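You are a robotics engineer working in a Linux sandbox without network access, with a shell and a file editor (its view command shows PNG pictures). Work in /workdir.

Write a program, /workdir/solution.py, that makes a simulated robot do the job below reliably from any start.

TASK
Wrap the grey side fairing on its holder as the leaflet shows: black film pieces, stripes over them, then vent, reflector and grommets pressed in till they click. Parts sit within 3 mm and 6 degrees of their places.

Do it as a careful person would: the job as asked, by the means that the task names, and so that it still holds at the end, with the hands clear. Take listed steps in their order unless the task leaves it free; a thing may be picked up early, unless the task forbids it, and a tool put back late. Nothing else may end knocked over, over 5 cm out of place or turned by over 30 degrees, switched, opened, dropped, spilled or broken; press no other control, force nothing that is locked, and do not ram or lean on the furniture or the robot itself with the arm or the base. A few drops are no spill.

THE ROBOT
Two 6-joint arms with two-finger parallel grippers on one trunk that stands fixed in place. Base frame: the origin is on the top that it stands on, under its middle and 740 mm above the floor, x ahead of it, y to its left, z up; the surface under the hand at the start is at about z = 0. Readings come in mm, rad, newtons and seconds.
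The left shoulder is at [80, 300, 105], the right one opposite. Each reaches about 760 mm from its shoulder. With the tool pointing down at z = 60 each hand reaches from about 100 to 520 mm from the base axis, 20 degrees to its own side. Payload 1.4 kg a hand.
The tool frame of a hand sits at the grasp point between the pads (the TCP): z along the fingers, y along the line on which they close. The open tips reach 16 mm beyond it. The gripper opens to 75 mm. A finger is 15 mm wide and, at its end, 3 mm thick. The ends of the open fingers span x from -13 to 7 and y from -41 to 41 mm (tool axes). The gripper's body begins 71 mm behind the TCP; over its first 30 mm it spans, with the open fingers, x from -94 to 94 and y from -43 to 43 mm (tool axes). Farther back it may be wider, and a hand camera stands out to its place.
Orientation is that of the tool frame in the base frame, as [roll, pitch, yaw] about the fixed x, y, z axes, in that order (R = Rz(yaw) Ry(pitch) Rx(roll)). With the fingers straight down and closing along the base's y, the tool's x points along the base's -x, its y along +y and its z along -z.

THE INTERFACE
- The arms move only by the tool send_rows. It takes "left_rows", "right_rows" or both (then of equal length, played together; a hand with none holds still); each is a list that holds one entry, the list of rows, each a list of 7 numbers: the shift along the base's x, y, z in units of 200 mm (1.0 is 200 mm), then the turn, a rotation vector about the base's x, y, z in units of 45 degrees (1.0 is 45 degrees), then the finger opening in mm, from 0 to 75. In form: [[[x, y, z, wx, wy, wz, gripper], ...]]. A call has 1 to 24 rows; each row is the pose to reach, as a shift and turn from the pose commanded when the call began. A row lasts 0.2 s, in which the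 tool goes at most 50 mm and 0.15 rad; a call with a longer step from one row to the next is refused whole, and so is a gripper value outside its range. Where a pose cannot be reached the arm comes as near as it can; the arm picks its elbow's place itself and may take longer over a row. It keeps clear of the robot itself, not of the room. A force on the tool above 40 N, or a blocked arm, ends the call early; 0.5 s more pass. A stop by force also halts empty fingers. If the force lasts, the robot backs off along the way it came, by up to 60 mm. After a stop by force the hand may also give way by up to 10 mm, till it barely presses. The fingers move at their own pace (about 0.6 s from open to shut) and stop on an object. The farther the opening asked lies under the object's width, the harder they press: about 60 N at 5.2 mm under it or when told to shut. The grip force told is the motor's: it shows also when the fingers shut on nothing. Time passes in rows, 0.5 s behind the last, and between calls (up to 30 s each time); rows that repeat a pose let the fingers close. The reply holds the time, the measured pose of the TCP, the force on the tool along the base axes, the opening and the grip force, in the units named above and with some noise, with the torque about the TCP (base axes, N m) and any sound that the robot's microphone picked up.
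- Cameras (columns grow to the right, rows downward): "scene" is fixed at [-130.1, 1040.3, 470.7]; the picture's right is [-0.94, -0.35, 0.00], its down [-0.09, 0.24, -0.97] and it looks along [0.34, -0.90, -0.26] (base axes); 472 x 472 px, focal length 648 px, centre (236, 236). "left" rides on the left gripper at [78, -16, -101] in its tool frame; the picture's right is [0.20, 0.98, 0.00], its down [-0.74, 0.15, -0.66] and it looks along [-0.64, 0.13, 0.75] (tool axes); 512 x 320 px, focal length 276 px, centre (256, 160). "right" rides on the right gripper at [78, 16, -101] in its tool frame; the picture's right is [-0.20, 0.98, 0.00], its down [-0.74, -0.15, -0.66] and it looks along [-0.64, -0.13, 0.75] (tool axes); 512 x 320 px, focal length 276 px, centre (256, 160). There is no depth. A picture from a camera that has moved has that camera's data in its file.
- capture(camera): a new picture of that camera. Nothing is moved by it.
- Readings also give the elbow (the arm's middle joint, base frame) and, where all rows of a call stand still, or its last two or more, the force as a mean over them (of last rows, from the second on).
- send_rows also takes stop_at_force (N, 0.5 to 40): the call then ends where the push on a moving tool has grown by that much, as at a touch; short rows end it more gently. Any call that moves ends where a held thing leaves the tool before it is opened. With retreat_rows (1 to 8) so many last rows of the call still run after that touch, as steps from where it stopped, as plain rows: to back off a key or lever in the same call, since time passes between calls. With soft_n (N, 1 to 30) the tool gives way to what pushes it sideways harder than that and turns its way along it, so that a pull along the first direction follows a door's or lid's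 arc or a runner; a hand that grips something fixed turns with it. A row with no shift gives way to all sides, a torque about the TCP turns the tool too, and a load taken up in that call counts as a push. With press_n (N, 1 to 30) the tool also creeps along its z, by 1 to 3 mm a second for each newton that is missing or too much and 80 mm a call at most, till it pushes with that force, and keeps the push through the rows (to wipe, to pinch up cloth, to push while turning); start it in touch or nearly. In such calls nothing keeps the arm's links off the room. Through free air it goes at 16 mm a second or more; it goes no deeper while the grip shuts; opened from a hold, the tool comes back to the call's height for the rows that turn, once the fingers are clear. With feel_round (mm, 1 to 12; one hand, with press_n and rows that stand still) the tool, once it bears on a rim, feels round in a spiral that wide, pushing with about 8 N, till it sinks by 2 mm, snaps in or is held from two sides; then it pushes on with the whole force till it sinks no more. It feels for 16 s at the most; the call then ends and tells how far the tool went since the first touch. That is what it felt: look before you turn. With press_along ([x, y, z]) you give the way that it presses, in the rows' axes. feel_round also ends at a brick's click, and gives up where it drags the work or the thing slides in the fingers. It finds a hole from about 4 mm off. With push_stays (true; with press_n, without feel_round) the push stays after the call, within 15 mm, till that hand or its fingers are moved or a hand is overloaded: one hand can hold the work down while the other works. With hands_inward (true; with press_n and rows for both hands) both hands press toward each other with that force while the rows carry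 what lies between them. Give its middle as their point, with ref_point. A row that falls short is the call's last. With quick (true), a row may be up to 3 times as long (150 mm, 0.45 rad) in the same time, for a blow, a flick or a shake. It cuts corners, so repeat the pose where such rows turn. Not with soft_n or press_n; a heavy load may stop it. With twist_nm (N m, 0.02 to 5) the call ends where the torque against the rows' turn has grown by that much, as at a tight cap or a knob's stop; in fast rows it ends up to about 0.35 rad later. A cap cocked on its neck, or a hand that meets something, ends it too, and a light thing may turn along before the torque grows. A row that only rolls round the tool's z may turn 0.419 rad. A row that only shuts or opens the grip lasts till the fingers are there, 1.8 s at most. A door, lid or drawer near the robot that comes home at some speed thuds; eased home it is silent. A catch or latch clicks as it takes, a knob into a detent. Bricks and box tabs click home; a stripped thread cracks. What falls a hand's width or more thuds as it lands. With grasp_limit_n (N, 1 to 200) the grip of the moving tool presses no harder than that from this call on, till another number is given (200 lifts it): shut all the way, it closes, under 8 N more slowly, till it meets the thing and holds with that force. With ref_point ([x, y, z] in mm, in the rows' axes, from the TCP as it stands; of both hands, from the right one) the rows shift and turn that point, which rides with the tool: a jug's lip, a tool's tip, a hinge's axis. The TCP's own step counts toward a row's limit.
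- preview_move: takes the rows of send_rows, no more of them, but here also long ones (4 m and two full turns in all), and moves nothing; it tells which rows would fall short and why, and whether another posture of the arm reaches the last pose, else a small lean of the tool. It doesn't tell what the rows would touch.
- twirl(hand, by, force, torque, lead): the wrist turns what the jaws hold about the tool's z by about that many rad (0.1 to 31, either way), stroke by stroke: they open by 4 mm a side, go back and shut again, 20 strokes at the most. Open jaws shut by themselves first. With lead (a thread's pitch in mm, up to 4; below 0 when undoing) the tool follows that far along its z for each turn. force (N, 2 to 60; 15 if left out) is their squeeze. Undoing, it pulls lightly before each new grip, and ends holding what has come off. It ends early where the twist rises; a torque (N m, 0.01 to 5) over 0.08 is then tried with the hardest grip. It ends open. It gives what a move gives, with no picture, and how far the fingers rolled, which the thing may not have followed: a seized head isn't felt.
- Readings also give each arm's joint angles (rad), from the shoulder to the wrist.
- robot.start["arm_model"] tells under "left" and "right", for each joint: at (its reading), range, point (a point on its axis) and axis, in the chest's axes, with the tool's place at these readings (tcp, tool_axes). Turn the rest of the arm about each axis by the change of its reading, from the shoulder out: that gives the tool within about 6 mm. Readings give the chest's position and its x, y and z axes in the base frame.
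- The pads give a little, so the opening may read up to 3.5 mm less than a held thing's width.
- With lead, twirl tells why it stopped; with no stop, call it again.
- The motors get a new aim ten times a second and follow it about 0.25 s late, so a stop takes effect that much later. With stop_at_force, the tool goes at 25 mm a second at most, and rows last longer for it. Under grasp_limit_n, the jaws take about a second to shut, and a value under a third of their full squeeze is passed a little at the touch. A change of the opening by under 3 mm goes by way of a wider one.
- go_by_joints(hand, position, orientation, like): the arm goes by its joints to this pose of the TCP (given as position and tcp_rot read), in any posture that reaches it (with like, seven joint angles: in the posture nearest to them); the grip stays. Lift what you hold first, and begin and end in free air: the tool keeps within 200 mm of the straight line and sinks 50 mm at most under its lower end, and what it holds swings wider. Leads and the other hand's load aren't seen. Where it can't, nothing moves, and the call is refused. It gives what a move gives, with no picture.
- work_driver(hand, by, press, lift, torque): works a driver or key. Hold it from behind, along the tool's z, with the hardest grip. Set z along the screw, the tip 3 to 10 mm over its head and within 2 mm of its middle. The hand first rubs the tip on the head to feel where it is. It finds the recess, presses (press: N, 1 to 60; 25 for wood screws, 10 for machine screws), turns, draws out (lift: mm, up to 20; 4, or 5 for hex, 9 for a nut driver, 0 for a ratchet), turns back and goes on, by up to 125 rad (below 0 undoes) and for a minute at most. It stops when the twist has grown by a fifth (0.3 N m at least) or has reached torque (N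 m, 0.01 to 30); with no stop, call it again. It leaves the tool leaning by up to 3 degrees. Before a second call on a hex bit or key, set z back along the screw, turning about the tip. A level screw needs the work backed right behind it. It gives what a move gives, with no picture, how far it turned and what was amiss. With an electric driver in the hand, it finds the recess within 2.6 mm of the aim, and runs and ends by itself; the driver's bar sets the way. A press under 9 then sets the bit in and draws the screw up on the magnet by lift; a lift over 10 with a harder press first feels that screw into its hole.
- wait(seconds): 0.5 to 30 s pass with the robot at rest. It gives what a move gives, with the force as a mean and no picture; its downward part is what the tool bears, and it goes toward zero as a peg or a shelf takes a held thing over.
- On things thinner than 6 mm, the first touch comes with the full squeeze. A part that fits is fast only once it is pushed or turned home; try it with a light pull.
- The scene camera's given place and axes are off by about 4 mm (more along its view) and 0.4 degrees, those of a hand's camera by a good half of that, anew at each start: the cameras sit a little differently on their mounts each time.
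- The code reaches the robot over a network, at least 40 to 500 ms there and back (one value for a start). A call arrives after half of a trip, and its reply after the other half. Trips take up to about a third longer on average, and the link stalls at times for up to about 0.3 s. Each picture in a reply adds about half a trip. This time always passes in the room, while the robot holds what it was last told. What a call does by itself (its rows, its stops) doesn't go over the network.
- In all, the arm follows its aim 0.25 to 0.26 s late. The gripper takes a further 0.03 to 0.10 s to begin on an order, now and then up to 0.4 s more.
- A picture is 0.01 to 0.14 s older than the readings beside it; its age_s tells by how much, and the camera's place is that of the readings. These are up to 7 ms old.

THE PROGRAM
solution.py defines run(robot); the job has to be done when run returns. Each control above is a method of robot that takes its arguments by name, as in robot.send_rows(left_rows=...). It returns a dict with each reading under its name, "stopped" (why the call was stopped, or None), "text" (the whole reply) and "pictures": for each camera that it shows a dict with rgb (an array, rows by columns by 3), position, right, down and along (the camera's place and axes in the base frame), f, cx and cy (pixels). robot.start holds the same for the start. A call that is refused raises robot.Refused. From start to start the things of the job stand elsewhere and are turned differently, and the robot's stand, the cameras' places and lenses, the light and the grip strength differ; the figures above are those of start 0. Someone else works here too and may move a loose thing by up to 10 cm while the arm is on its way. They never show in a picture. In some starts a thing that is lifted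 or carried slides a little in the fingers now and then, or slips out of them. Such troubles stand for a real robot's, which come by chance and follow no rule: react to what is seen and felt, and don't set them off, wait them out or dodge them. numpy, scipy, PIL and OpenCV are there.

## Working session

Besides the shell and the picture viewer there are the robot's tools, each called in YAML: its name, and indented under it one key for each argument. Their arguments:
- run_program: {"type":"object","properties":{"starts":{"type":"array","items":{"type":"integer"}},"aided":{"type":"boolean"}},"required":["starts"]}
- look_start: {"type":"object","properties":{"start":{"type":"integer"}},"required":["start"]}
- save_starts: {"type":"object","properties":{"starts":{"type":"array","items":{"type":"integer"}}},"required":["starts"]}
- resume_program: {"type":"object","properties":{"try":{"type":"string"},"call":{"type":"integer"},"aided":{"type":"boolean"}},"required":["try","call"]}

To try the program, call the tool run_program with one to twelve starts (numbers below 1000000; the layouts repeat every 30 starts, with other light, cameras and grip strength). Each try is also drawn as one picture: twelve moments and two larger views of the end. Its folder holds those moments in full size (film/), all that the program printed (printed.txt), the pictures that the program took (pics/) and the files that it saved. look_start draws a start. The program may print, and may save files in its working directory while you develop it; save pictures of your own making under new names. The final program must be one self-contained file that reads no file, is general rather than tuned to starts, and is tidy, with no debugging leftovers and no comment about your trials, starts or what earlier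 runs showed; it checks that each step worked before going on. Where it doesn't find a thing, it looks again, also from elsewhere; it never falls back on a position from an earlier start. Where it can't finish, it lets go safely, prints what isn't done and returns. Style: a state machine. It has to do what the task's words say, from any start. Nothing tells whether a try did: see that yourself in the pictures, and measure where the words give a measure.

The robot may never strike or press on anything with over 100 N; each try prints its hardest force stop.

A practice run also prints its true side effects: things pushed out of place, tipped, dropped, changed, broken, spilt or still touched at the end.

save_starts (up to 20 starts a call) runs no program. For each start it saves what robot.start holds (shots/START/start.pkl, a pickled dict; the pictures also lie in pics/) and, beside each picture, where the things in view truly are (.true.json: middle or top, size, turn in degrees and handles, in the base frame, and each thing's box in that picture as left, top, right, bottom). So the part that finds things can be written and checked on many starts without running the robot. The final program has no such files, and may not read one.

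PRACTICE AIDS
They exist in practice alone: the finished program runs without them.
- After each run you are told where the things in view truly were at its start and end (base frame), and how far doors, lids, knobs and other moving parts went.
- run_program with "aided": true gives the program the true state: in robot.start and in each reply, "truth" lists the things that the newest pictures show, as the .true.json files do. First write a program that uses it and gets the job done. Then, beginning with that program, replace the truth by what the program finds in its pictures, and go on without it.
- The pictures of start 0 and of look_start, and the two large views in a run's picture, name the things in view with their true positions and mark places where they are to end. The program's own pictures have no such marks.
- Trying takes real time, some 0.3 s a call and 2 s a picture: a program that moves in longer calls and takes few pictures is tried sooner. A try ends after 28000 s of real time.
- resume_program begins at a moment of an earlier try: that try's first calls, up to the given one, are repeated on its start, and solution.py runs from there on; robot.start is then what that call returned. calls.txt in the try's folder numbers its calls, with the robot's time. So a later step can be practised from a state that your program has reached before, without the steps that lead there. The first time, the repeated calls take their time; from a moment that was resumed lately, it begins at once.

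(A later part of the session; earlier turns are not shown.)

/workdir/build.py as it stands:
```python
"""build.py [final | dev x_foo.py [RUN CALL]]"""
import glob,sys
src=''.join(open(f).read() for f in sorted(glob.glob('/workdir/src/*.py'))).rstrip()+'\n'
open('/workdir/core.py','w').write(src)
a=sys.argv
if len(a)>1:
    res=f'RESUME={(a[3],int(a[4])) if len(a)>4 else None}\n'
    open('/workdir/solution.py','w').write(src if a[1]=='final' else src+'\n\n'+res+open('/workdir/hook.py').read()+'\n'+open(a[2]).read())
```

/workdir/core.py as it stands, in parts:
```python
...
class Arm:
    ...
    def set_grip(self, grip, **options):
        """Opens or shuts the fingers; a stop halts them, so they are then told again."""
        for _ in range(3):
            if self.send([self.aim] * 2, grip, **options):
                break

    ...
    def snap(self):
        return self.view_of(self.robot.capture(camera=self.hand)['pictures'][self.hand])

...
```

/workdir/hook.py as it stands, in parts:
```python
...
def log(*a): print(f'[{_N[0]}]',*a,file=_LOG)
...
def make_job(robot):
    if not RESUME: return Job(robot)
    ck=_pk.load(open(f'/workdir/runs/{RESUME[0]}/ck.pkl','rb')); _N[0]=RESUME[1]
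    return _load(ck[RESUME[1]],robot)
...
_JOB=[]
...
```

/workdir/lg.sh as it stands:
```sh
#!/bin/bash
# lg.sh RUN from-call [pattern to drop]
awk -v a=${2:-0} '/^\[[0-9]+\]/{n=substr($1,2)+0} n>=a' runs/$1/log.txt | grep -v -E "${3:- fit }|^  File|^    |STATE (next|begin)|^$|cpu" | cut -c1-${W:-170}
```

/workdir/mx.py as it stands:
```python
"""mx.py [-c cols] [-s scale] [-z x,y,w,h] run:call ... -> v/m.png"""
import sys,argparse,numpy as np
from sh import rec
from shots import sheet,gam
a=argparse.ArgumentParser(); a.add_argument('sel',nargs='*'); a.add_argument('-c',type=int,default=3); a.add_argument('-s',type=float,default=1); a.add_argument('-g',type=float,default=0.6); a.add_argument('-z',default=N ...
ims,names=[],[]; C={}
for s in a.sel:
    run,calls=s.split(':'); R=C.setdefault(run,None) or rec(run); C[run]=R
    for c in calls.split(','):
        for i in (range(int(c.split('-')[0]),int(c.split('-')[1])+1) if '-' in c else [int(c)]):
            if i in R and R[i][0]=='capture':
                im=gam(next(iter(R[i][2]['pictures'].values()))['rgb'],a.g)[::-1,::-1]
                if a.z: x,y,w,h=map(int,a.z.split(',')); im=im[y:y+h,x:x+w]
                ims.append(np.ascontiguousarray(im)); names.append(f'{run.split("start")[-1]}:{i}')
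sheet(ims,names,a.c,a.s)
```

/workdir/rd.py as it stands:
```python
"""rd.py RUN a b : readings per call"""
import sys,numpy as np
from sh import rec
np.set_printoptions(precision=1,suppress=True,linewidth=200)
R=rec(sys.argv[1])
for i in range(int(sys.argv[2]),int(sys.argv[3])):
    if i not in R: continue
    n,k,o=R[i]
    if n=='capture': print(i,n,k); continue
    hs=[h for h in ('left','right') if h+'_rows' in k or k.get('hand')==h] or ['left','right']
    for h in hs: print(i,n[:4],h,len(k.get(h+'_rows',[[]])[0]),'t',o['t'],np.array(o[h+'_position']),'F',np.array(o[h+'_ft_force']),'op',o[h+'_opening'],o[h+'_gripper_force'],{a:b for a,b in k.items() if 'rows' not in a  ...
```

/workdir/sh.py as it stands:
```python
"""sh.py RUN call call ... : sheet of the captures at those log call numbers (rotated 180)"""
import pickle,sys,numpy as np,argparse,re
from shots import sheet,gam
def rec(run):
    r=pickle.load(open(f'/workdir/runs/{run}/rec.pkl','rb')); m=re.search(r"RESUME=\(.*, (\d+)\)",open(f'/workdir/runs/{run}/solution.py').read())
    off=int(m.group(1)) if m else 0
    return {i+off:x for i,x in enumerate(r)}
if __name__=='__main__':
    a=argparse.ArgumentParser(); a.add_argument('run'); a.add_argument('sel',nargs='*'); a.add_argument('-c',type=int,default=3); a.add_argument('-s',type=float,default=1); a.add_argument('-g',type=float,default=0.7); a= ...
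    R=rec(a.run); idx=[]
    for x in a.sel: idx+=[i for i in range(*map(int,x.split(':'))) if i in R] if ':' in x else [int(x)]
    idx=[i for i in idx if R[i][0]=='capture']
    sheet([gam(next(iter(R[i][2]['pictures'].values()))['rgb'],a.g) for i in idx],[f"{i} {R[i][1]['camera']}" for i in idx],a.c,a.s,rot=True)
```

View /workdir/v/m.png

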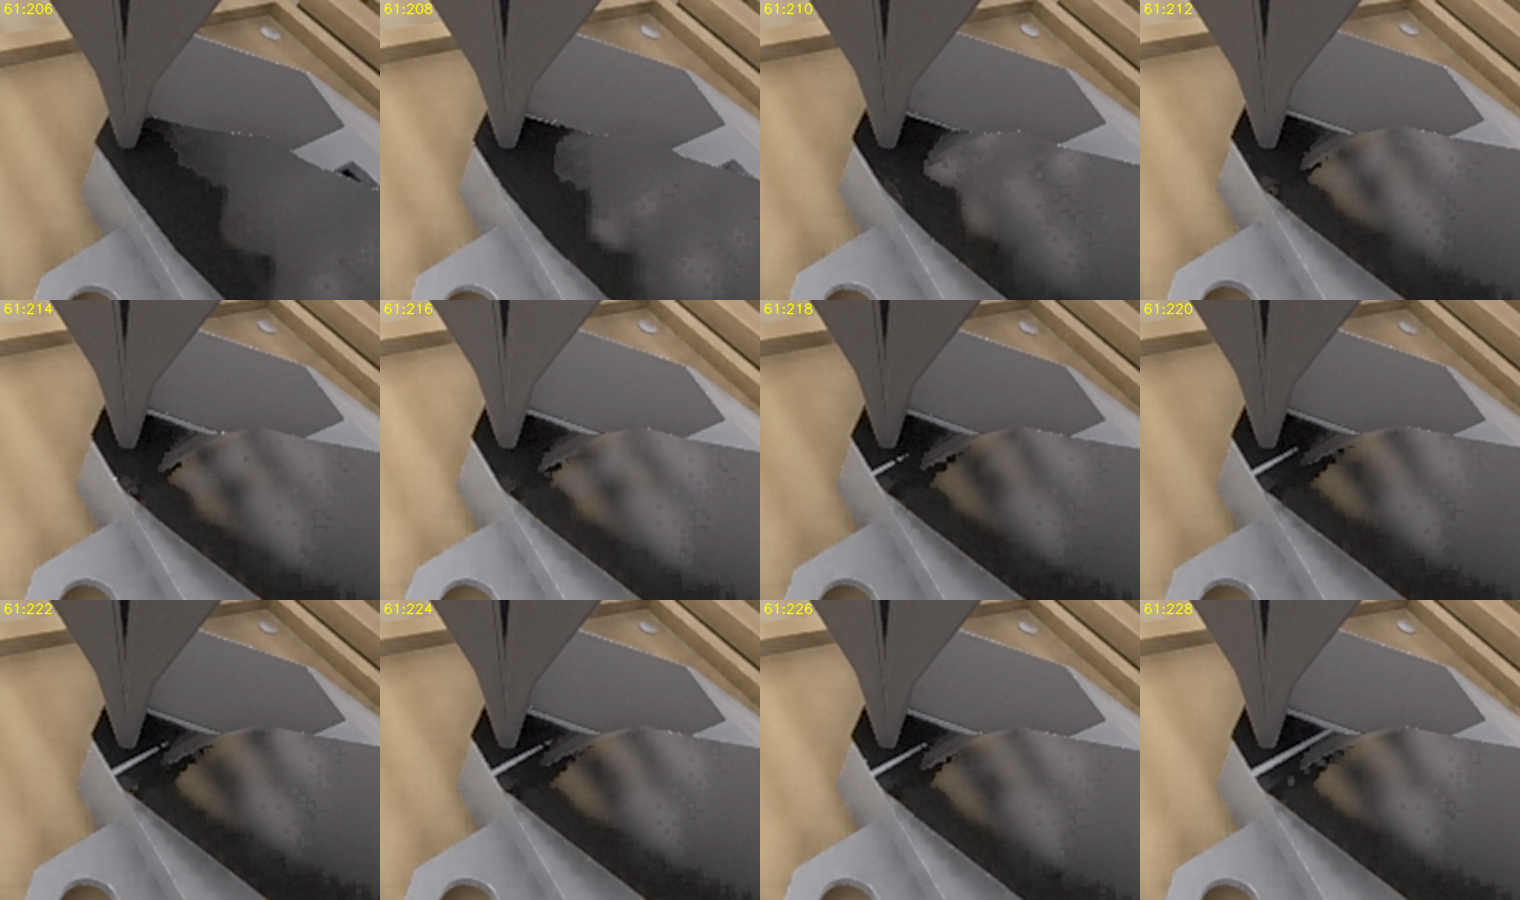

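```bash
cd /workdir && sed -n 1,30p src_035/h_film.py && sed -n '/# Planning/,/# Taking the film/p' src_035/h_film.py && sed -n '/def land/,$p' src_035/h_film.py
```

```text
# ------------------------------------------------------------------------------ sticking films

PITCHES, ROLLS = grid(deg(np.arange(15, 71, 5)), deg([0, -14, 14]))
PINCH_OPENING = 44
# The open fingers reach this far beyond the pinch, and lift the tab as they draw back and shut.
SCOOP = 12
# A film is peeled along this slope (ahead and up, for each mm of its length).
PEEL = vec(0.66, 0, 0.94)
# The stations of the holding hand.
PINCHING, STARTED, PEELED, RAISED, HANGING, SINKING, LANDED, LOW = range(8)
# Heights of the tab as shares of the way from lowest to hanging free: at the last four stations,
# and where the film is measured on its way down.
SHARES = (1, 0.6, 0.25, 0)
LEVELS = (0.7, 0.6, 0.5, 0.42, 0.34, 0.26, 0.18, 0.1, 0)
PRESS = 6


def pinch_poses(side, skew, pitches, rolls):
    """The tool on a tab, in the film's axes: its pads slope down toward the film by the pitch."""
    return turn(X, rolls) @ turn(Y, pitches) @ turn(Z, skew) @ frame(np.zeros(3), side * Y, X)


def scooping(side, skew):
    """From the pinch to where the open fingers begin to shut, in the tool's frame."""
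    return shift(SCOOP * vec(-side * np.sin(skew), 0, np.cos(skew)))


def cheapest_chain(costs, change):
    """Picks a column in each row of costs; change[i, j] is the price of going from column i to j."""
    total, choices = costs[0], []
    # Planning.

    def natural(self, pitch, share):
        """The shape that the film should have at that height. Its far end trails in from beyond its place."""
        film, lowest = self.film, 4 + 10 * np.sin(pitch)
        height = lowest + share * (film.line(film.droop(pitch))[-1, 1] - lowest)
        return np.r_[(4 + 0.08 * film.free) * max(2 * share - 1, 0), 0, 0, 0, film.droop(pitch, height)]

    def stations(self, edge, pitches):
        """The hold on the film at each station, for each pitch.

        A broad film is peeled aslant, beginning at one edge, or it would lift its block.
        """
        film, hold = self.film, self.film.hold(edge)
        tab = self.cell.blocks[film.hand] @ film.on_liner @ shift(hold)
        slant = edge * deg(20 * film.broad + 10 * film.wide * (self.failed_edge is not None))
        roll = slant * (0.68 if np.allclose(film.hold(1), film.hold(-1), atol=8) else 1.25)
        slope = apply(turn(Z, -slant), PEEL)
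        pinch = tab @ shift(film.hinge * ((1 - np.cos(pitches))[..., None] * X + np.sin(pitches)[..., None] * Z))
        peel = [tab @ shift(way * slope) @ turn(X, roll) for way in (34, film.free + 12)]
        peel.append(tab @ shift((film.free + 12) * slope + 16 * Z))
        lay = [self.target @ shift([film.bent(self.natural(pitch, share), hold) + 16 * Z * (share == 1)
                                    for pitch in pitches]) for share in SHARES]
        return np.array(np.broadcast_arrays(pinch, *peel, *lay))

    def plan(self):
        """Chooses how the tab is pinched, and how the fingers lean at each station."""
        arm = self.holder
        liking = abs(PITCHES - deg(37)) / deg([10, 100, 100, 100, 60, 40, 20, 20])[:, None]
        liking[PINCHING] += np.where(PITCHES < deg(24), np.inf, np.maximum(PITCHES - deg(45), 0) / deg(2))
        liking += vec(2.5, 2, 0.7, 0.2, 0.7, 1.5, 2.5, 1)[:, None] * (ROLLS != 0)
        change = 2 * (PITCHES[:, None] - PITCHES) ** 2 + 2 * (ROLLS[:, None] - ROLLS) ** 2
        stations = {edge: self.stations(edge, PITCHES) for edge in (1, -1)[:1 + self.film.wide]}
        best = (np.inf, None)
        for skew, edge, side in itertools.product(deg(sorted(range(-60, 61, 10), key=abs)), stations, (1, -1)):
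            price = (skew / deg(25)) ** 2 + 0.5 * (edge < 0) + 3 * (edge == self.failed_edge)
            if price > best[0]:
                continue
            tools = stations[edge] @ pinch_poses(side, skew, PITCHES, ROLLS)
            costs = liking + arm.strain(tools.reshape(-1, 4, 4), SHUT).reshape(liking.shape)
            for away in (scooping(side, skew), shift(-30 * Z)):
                costs[PINCHING] += arm.strain(tools[PINCHING] @ away, PINCH_OPENING)
            cost, chain = cheapest_chain(costs, change)
            if cost + price < best[0]:
                best = cost + price, (edge, side, skew, PITCHES[chain], ROLLS[chain])
        if best[1] is None:
            raise Trouble(f'the {arm.hand} arm cannot bring the {self.name} to its place')
        self.edge, self.side, self.skew, self.pitches, self.rolls = best[1]

    def tools(self):
        holds = self.stations(self.edge, self.pitches).diagonal().transpose(2, 0, 1)
        return holds @ pinch_poses(self.side, self.skew, self.pitches, self.rolls)

    def attitude(self, share):
        return [np.interp(share, SHARES[::-1], angles[:RAISED:-1]) for angles in (self.pitches, self.rolls)]

    def expected(self, share):
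        return self.natural(self.attitude(share)[0], share)

    def over_facet(self, share, up=0):
        """The holder's tool pose at that height over the facet, with all that has been corrected."""
        hold = self.film.bent(self.expected(share), self.film.hold(self.edge))
        return self.target @ shift(hold + self.offset + up * Z) @ pinch_poses(self.side, self.skew, *self.attitude(share))

    # Taking the film.
    def land(self):
        """Trails the film's far end onto the fairing."""
        way = [self.over_facet(1, 16), *map(self.over_facet, (1, 0.96, 0.88, 0.78, LEVELS[0]))]
        self.holder.claim = list(self.holder.solve(np.array([way[0], self.over_facet(0.5), self.over_facet(0)])))
        self.holder.glide(*way, pace=8, rest=2, in_air=False)
        self.level, self.landings = 0, self.landings + 1
        return self.steer

    def steer(self):
        """One step down, with the hold corrected by what the helper sees. The far end slides
        along while it slopes; once it lies flat its glue clings."""
        film, arm, share = self.film, self.holder, LEVELS[self.level]
        expected, hold = self.expected(share), film.hold(self.edge)
        if self.shape is None or not self.measure(self.helper.snap(), expected):
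            self.watch(self.helper, expected, self.expected(0))
        astray = (film.bent(self.shape, film.tip) - film.bent(expected, film.tip))[:2]
        held_at, wanted = film.bent(self.shape, hold), film.bent(expected, hold)
        fingers = apply(inv(self.target), place(arm.tool))
        slope = self.shape[-1]
        if slope < deg(3) and share < 0.55:
            if norm(astray * (1, 0.75)) > 1.4 + 0.4 * self.landings:
                return self.lift
            self.offset[1] = fingers[1] - held_at[1]
            miss = abs(held_at[1] - wanted[1]) / 1.2 if share == 0 else 0
        else:
            error = shift(np.r_[self.shape[:2] - expected[:2], 0]) @ turn(Z, self.shape[2])
            self.offset[:2] = (apply(inv(error), fingers) - wanted)[:2]
            self.correct_skew(-self.shape[2] / np.cos(self.attitude(share)[0]))
            miss = max(norm(astray), abs(held_at[1] - wanted[1]) / 1.5) / (1 + 20 * max(slope - deg(12), 0))
        self.offset[2] = np.clip((self.offset[2] + fingers[2] - held_at[2]) / 2, -4, 4)
        if miss > 1 + 0.12 * self.repeats:
            self.repeats += 1
        elif share == 0:
            return self.pin
        else:
            self.level, self.repeats = self.level + 1, 0
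        arm.glide(self.over_facet(LEVELS[self.level]), pace=5, rest=2, in_air=False)
        return self.steer

    def correct_skew(self, angle):
        """Turns the hand about its pads, as far as its joints let it."""
        skew = self.skew
        for part in (0.8, 0.4, 0):
            self.skew = skew + part * angle
            if joint_room(self.holder.solve(np.array([self.over_facet(share) for share in SHARES[1:]]))).min() > 0.01:
                break

    def lift(self):
        """The film clings in a wrong place, so it is lifted off for a better landing."""
        shares = [share for share in LEVELS[:self.level][::-1]] + [0.85, 1]
        self.holder.glide(*map(self.over_facet, shares), self.over_facet(1, 16), pace=10, rest=3)
        return self.land

    # Sticking it down.

    def fingertips_on(self, arm, spots):
        """Free tool poses that set the shut fingertips on these spots of the film, or None."""
        lying = self.cell.fairing @ self.lying
        return arm.fingertips_on(apply(lying, spots), lying[:3, 2])

    def dab(self, arm, tools):
        """Presses the film down at each of the tool poses, and stays pressing at the last."""
        normal = self.target[:3, 2]
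        arm.travel(shift(20 * normal) @ tools[0], SHUT)
        arm.glide(shift(9 * normal) @ tools[0], pace=8, rest=1)
        pecks = arm.pecks(tools, normal, PRESS)
        for _ in range(len(pecks) + 2):
            some, last = pecks[:3], len(pecks) <= 3
            if arm.play(some.reshape(-1, 6)[:-2 if last else None], in_air=False):
                if last and -arm.lag() @ normal > 3:
                    return
                pecks = pecks[-1:] if last else pecks[3:]
        raise Trouble(f'the {self.name} was not pressed down')

    def lift_off(self, arm, tool):
        arm.glide(tool, shift(22 * self.target[:3, 2]) @ tool, pace=10, rest=1)

    def pin(self):
        """The helper pins the film's far end down while the holder lets go, or it would go with the finger."""
        film, holder, normal = self.film, self.holder, self.target[:3, 2]
        away = shift(5 * normal) @ holder.tool @ shift(-30 * Z)
        holder.claim = [holder.solve(away)]
        xs = film.length / 2 - np.arange(8, max(0.3 * film.free, 18), 9)
        spots = np.c_[xs, [np.mean(film.span(x)) for x in xs], 0 * xs]
        tools = next((t for n in range(len(xs), 0, -1)
                      if (t := self.fingertips_on(self.helper, spots[:n])) is not None), None)
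        if tools is None:
            raise Trouble(f'the {self.helper.hand} arm cannot reach the {self.name}')
        self.dab(self.helper, tools)
        holder.set_grip(AJAR)
        holder.glide(away, pace=8)
        holder.claim = []
        self.lift_off(self.helper, tools[-1])
        self.waiting = [film.spots(SPACING, 4.5)[::-1]]
        return self.smooth

    def smooth(self):
        """Presses the film down, from its far end to its tab, as much of it as one arm reaches."""
        spots = self.waiting[0]
        for arm in (self.helper, self.holder):
            self.cell.park(arm.other)
            tools = self.fingertips_on(arm, spots)
            if tools is not None:
                self.dab(arm, tools)
                self.lift_off(arm, tools[-1])
                del self.waiting[0]
                return self.smooth if self.waiting else self.check
        if len(spots) < 2:
            raise Trouble(f'neither arm can press the {self.name} down')
        self.waiting[:1] = np.array_split(spots, 2)
        return self.smooth

    def check(self):
        self.cell.park(self.holder)
        self.watch(self.helper, 0 * self.shape)
        self.cell.done[self.name] = self.lying
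        return None


SPACING = 12
```

```bash
cd /workdir
for d in runs/035_*; do echo "== $d"; grep -E "meas L|FINAL" $d/log.txt | awk '/FINAL/{print prev2; print prev; print $0} {prev2=prev; prev=$0}' | cut -c1-100 | grep -v "^$" | awk 'NR%3!=1'; done | head -90
```

```text
== runs/035_start11
== runs/035_start20
== runs/035_start3
[126] meas L0.00 r10 tip  -1.7   0.9 tab  -1.5   2.5   0.6 hd -0.7 sl -1 off [ 2.1 -1.3  2.5] skew -
[148] FINAL long film x y deg [-1.07  1.88 -0.29] corner 3.1
[188] meas L0.00 r0 tip  -0.8   0.9 tab  -0.8  -0.1   0.3 hd  0.6 sl  0 off [ 1.5 -0.1 -1.6] skew -1
[203] FINAL teal stripe x y deg [-1.1   0.54  0.51] corner 1.5
== runs/035_start30
== runs/035_start39
== runs/035_start40
[119] meas L0.00 r0 tip  -1.2   1.1 tab  -1.1   1.0   1.8 hd  0.0 sl -0 off [0.2 1.6 3.6] skew 8 F
[141] FINAL tapered film x y deg [-0.77  0.68  0.49] corner 1.6
[194] meas L0.00 r0 tip  -0.9  -0.8 tab  -0.9  -0.5  -0.1 hd -0.3 sl -0 off [ 3.2  2.  -4. ] skew -2
[209] FINAL red stripe x y deg [-0.83  0.07 -1.51] corner 1.4
[244] meas L0.00 r0 tip  -1.2   0.4 tab  -1.0   0.0   1.4 hd  0.3 sl  1 off [6.7 1.9 3.4] skew 2 F
[263] FINAL pointed film x y deg [-4.32 -0.02  1.12] corner 5.0
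== runs/035_start55
[99] meas L0.00 r0 tip   0.5  -0.3 tab   0.5   0.9  -0.1 hd -0.5 sl -0 off [ 0.9 -3.7 -0.6] skew 20 
[121] FINAL tapered film x y deg [ 1.07  0.2  -0.15] corner 1.2
== runs/035_start6
[99] meas L0.00 r2 tip   0.4  -1.2 tab   0.6  -1.3   0.0 hd -0.0 sl -1 off [4.3 1.5 3.7] skew 0 F
[121] FINAL long film x y deg [ 0.72 -1.19  0.05] corner 2.0
[198] meas L0.00 r0 tip  -1.0  -0.8 tab  -1.0  -0.8   0.3 hd -0.0 sl  0 off [ 0.7  2.4 -1. ] skew -1
[213] FINAL teal stripe x y deg [-1.34 -1.02 -0.15] corner 1.9
== runs/035_start61
[93] meas L0.00 r0 tip   0.8   0.3 tab   0.9  -0.0  -0.1 hd  0.7 sl -0 off [ 4.8 -2.3  1.6] skew -9 
[111] FINAL pointed film x y deg [ 0.87 -0.73  1.52] corner 2.7
[152] meas L0.00 r0 tip   0.3   0.1 tab   0.2   0.2  -0.6 hd -0.2 sl  0 off [1.9 4.1 1.5] skew 8 F
[171] FINAL short film x y deg [ 0.13  0.24 -0.26] corner 0.7
[228] meas L0.00 r3 tip  -1.1  -1.1 tab  -0.9  -1.4   1.3 hd  0.1 sl -0 off [-0.6  1.8  1.5] skew -1
[250] FINAL long film x y deg [-1.19 -0.73  0.2 ] corner 2.3
== runs/035_start67
[89] meas L0.00 r1 tip   1.1  -1.5 tab   1.0  -1.3  -1.2 hd -0.3 sl  0 off [6.6 0.9 3.4] skew 10 F
[110] FINAL pointed film x y deg [ 1.26 -1.06 -0.12] corner 2.0
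== runs/035_start73
[96] meas L0.00 r3 tip  -0.2   0.7 tab  -0.3   1.6  -0.2 hd -0.8 sl -0 off [5.1 2.7 4. ] skew 10 F
[114] FINAL pointed film x y deg [-2.18 -0.06  1.05] corner 2.9
== runs/035_start82
[87] meas L0.00 r0 tip  -0.3   0.4 tab  -0.5   0.3  -1.4 hd -0.0 sl  0 off [ 3.8 -2.3  0.7] skew -9 
[105] FINAL pointed film x y deg [-0.89  0.11  0.28] corner 1.7
```

```bash
cd /workdir && grep -h -E "STATE (peel|carry|land) short|plan short" runs/046_start{0,6,20,61,67,86}/log.txt | cut -c1-120; python3 mx.py -c 6 -s 1.3 -z 165,140,190,180 046_start0:177,188,190 046_start6:159,170,172 046_start20:170,181,183 046_start61:117,129,131 046_start67:111,122,124 046_start86:115,126,128
```

```text
[168] plan short film pitch [35. 35. 40. 50. 70. 50. 50.] roll [0. 0. 0. 0. 0. 0. 0.] skew -10 side 1
[177] STATE peel short film t 357.2
[188] STATE carry short film t 370.3
[190] STATE land short film t 374.9
[151] plan short film pitch [35. 35. 35. 35. 40. 50. 55.] roll [0. 0. 0. 0. 0. 0. 0.] skew -10 side 1
[159] STATE peel short film t 338.0
[170] STATE carry short film t 351.9
[172] STATE land short film t 357.3
[161] plan short film pitch [35. 35. 40. 45. 55. 55. 60.] roll [0. 0. 0. 0. 0. 0. 0.] skew 0 side 1
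[170] STATE peel short film t 344.8
[181] STATE carry short film t 358.2
[183] STATE land short film t 363.1
[107] plan short film pitch [35. 35. 35. 35. 40. 45. 55.] roll [0. 0. 0. 0. 0. 0. 0.] skew 0 side 1
[117] STATE peel short film t 247.9
[129] STATE carry short film t 265.7
[131] STATE land short film t 270.7
[101] plan short film pitch [35. 35. 35. 35. 35. 35. 40.] roll [0. 0. 0. 0. 0. 0. 0.] skew -30 side 1
[111] STATE peel short film t 220.8
[122] STATE carry short film t 235.3
[124] STATE land short film t 241.0
[105] plan short film pitch [35. 35. 35. 35. 40. 45. 55.] roll [0. 0. 0. 0. 0. 0. 0.] skew 0 side 1
[115] STATE peel short film t 266.6
[126] STATE carry short film t 283.0
[128] STATE land short film t 288.6
```

View /workdir/v/m.png

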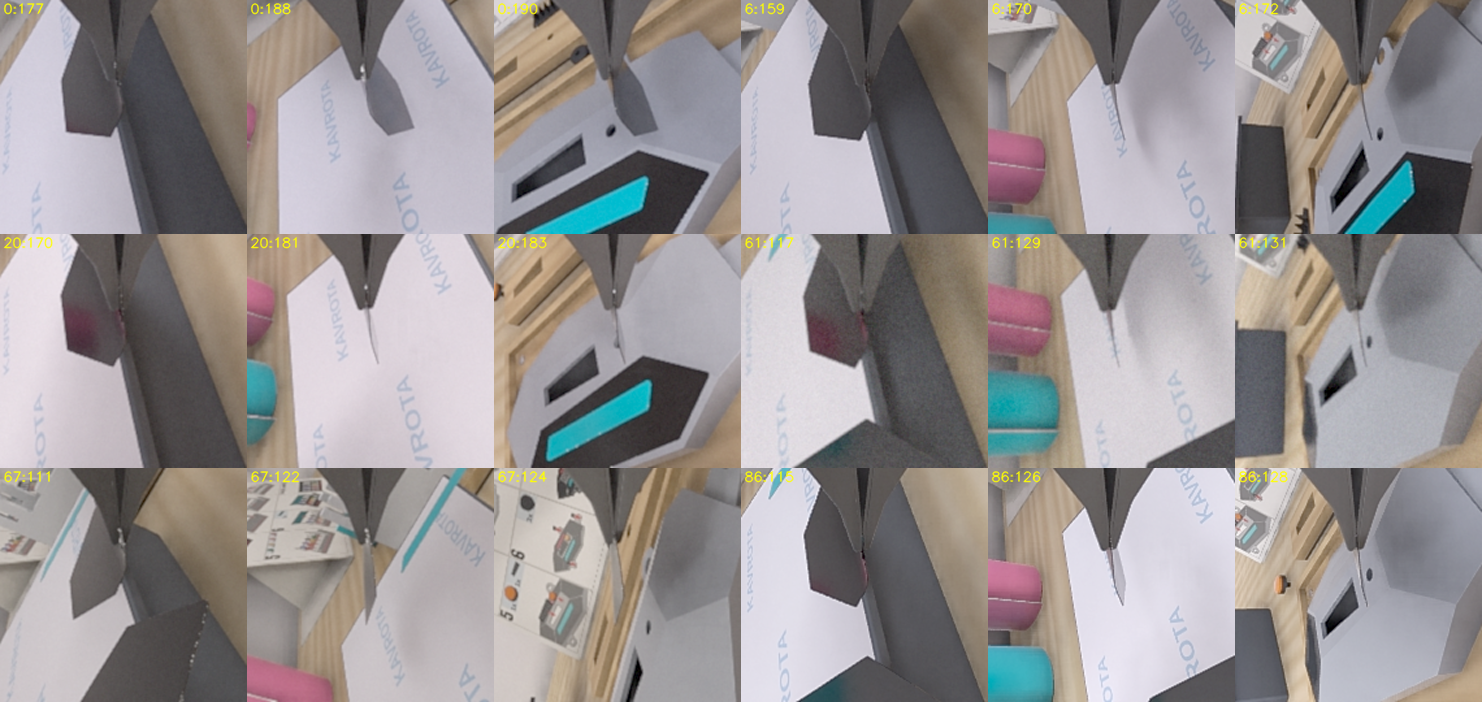

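```bash
cd /workdir && cat > x_chk.py <<'E'
@dev
def run(robot):
    job=make_job(robot); _JOB[:]=[job]; w=job.work; c=job.cell
    arm=w.holder
    arm.snap()
    for g in (3,3,0,4,0,3,0):
        arm.set_grip(g); arm.snap(); log(g,arm.opening)
E
python3 build.py dev x_chk.py 046_start0 188; python3 rd.py 046_start0 184 188 | cut -c1-200
```

```text
184 send right 4 t 366.7 [ 331.4 -500.1  131. ] F [-0.4  0.3 -0.9] op 0.3 60.5 {} 
185 send right 5 t 368.3 [ 337.7 -499.1  153.1] F [-0.4  0.6 -0.9] op 0.3 60.4 {} 
186 send right 2 t 369.3 [ 337.6 -499.5  154. ] F [-0.2  0.6  0.4] op 2.5 0.1 {} 
187 send right 2 t 370.3 [ 337.4 -499.6  153.8] F [0.2 0.5 0. ] op 0.1 60.2 {} 
```

resume_program:
  try: "046_start0"
  call: 188

```text
start 0: the program ran to its end; ended at 379 s after 15 calls; force stops 0; side effects: wp tail is still touched; picture: runs/050_start0/film.png
truly, at the start (base frame, mm): long black film piece middle [366.0, -440.0, 70.0], turned -175.0 degrees; teal vinyl stripe middle [350.0, -600.0, 70.0], turned -175.0 degrees; tapered black film piece middle [260.0, 109.0, 70.0], turned -12.0 degrees; red vinyl stripe middle [256.0, 271.0, 70.0], turned -12.0 degrees; pointed black film piece middle [242.0, 194.0, 70.0], turned -12.0 degrees; short black film piece middle [321.0, -525.0, 70.0], turned -175.0 degrees; black vent grille middle [477.0, -164.0, 10.0], turned -94.0 degrees; rubber grommet middle [488.0, -302.0, 9.0], turned -144.0 degrees; rubber grommet middle [378.0, -189.0, 9.0], turned 175.0 degrees; liner block middle [305.0, 174.0, 35.0], turned -102.0 degrees; orange felt squeegee middle [95.0, -416.0, 5.0], turned -88.0 degrees; liner block middle [399.0, -511.0, 35.0], turned -85.0 degrees; stepped side panel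 middle [344.0, -670.0, 64.0], turned -90.0 degrees; stepped side panel middle [344.0, -715.0, 64.0], turned -90.0 degrees; slotted rack middle [335.0, -715.0, 9.0], turned -90.0 degrees; teal header sign middle [335.0, -760.0, 40.0], turned 0.0 degrees
truly, at the end (base frame, mm): long black film piece middle [234.0, -177.0, 36.0], turned -91.0 degrees; teal vinyl stripe middle [236.0, -180.0, 37.0], turned -93.0 degrees; tapered black film piece middle [260.0, 109.0, 70.0], turned -12.0 degrees; red vinyl stripe middle [256.0, 271.0, 70.0], turned -12.0 degrees; pointed black film piece middle [242.0, 194.0, 70.0], turned -12.0 degrees; short black film piece middle [347.0, -524.0, 122.0], turned -173.0 degrees; black vent grille middle [477.0, -164.0, 10.0], turned -94.0 degrees; orange reflector middle [436.0, -359.0, 10.0], turned -151.0 degrees; rubber grommet middle [488.0, -302.0, 9.0], turned -144.0 degrees; rubber grommet middle [378.0, -189.0, 9.0], turned 175.0 degrees; liner block middle [399.0, -511.0, 35.0], turned -85.0 degrees; stepped side panel middle [344.0, -670.0, 64.0], turned -90.0 degrees; stepped side panel middle [344.0, -715.0, 64.0], turned -90.0 degrees; slotted rack middle [335.0, -715.0, 9.0], turned -90.0 degrees; liner block middle [305.0, 174.0, 35.0], turned -102.0 degrees; teal header sign middle [335.0, -760.0, 40.0], turned 0.0 degrees
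```

```bash
cd /workdir && ./lg.sh 050_start0 0; python3 mx.py -c 4 -s 3 -z 195,170,130,130 050_start0:188-260
```

```text
[191] 3 2.5
[193] 3 2.5
[195] 0 0.1
[197] 4 4.5
[199] 0 0.1
[201] 3 2.5
[203] 0 0.1
```

View /workdir/v/m.png

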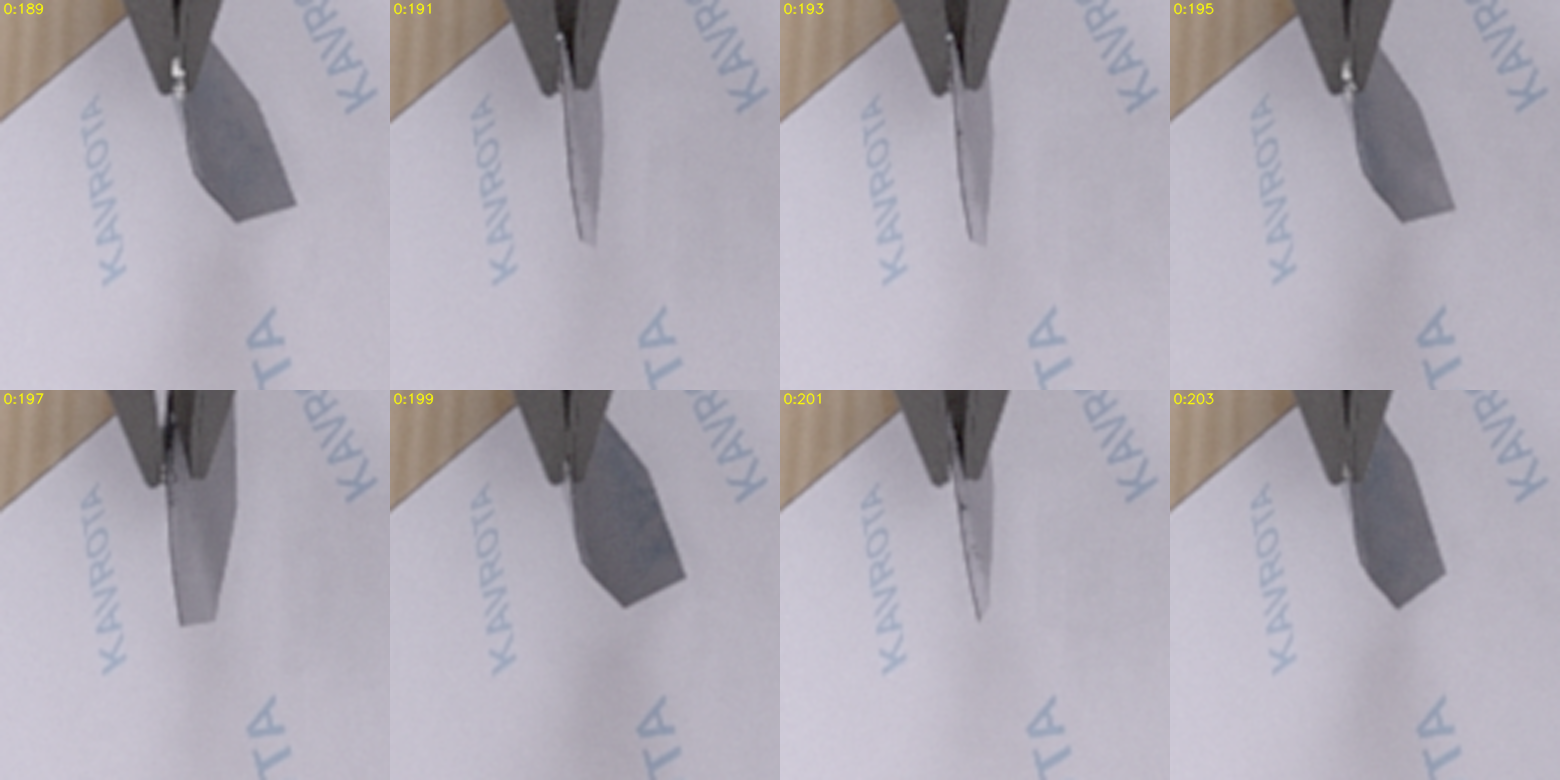

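```bash
cd /workdir && cat > x_chk.py <<'E'
@dev
def run(robot):
    job=make_job(robot); _JOB[:]=[job]; w=job.work; c=job.cell
    arm=w.holder
    for n in (30,15,8,4,2,1):
        arm.set_grip(0,grasp_limit_n=n); arm.snap(); log(n,arm.opening,arm.reply['right_gripper_force'])
    for n in (2,8):
        arm.set_grip(3,grasp_limit_n=n); arm.set_grip(0,grasp_limit_n=n); arm.snap(); log('re',n,arm.opening,arm.reply['right_gripper_force'])
    for g in (3,1.5,1,0.5):
        arm.set_grip(g,grasp_limit_n=200); arm.snap(); log('op',g,arm.opening,arm.reply['right_gripper_force'])
E
python3 build.py dev x_chk.py 046_start0 188
```

```text
(no output)
```

resume_program:
  try: "046_start0"
  call: 188

```text
start 0: the program ran to its end; ended at 397 s after 26 calls; force stops 0; side effects: wp tail is still touched; picture: runs/051_start0/film.png
truly, at the start (base frame, mm): long black film piece middle [366.0, -440.0, 70.0], turned -175.0 degrees; teal vinyl stripe middle [350.0, -600.0, 70.0], turned -175.0 degrees; tapered black film piece middle [260.0, 109.0, 70.0], turned -12.0 degrees; red vinyl stripe middle [256.0, 271.0, 70.0], turned -12.0 degrees; pointed black film piece middle [242.0, 194.0, 70.0], turned -12.0 degrees; short black film piece middle [321.0, -525.0, 70.0], turned -175.0 degrees; black vent grille middle [477.0, -164.0, 10.0], turned -94.0 degrees; rubber grommet middle [488.0, -302.0, 9.0], turned -144.0 degrees; rubber grommet middle [378.0, -189.0, 9.0], turned 175.0 degrees; liner block middle [305.0, 174.0, 35.0], turned -102.0 degrees; orange felt squeegee middle [95.0, -416.0, 5.0], turned -88.0 degrees; liner block middle [399.0, -511.0, 35.0], turned -85.0 degrees; stepped side panel middle [344.0, -670.0, 64.0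], turned -90.0 degrees; stepped side panel middle [344.0, -715.0, 64.0], turned -90.0 degrees; slotted rack middle [335.0, -715.0, 9.0], turned -90.0 degrees; teal header sign middle [335.0, -760.0, 40.0], turned 0.0 degrees
truly, at the end (base frame, mm): long black film piece middle [234.0, -177.0, 36.0], turned -91.0 degrees; teal vinyl stripe middle [236.0, -180.0, 37.0], turned -93.0 degrees; tapered black film piece middle [260.0, 109.0, 70.0], turned -12.0 degrees; red vinyl stripe middle [256.0, 271.0, 70.0], turned -12.0 degrees; pointed black film piece middle [242.0, 194.0, 70.0], turned -12.0 degrees; short black film piece middle [357.0, -521.0, 119.0], turned -159.0 degrees; black vent grille middle [477.0, -164.0, 10.0], turned -94.0 degrees; orange reflector middle [436.0, -359.0, 10.0], turned -151.0 degrees; rubber grommet middle [488.0, -302.0, 9.0], turned -144.0 degrees; rubber grommet middle [378.0, -189.0, 9.0], turned 175.0 degrees; liner block middle [399.0, -511.0, 35.0], turned -85.0 degrees; stepped side panel middle [344.0, -670.0, 64.0], turned -90.0 degrees; stepped side panel middle [344.0, -715.0, 64.0], turned -90.0 degrees; slotted rack middle [335.0, -715.0, 9.0], turned -90.0 degrees; liner block middle [305.0, 174.0, 35.0], turned -102.0 degrees; teal header sign middle [335.0, -760.0, 40.0], turned 0.0 degrees
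```

```bash
cd /workdir && ./lg.sh 051_start0 0; python3 mx.py -c 6 -s 2 -z 195,170,130,130 051_start0:188-260
```

```text
[190] 30 0.1 60.4
[192] 15 0.1 59.6
[194] 8 0.1 60.0
[196] 4 0.1 59.9
[198] 2 0.1 60.4
[200] 1 0.1 60.2
[203] re 2 0.1 59.5
[206] re 8 0.1 60.4
[208] op 3 2.5 0.0
[210] op 1.5 1.1 0.0
[212] op 1 1.1 0.1
[214] op 0.5 1.1 0.1
```

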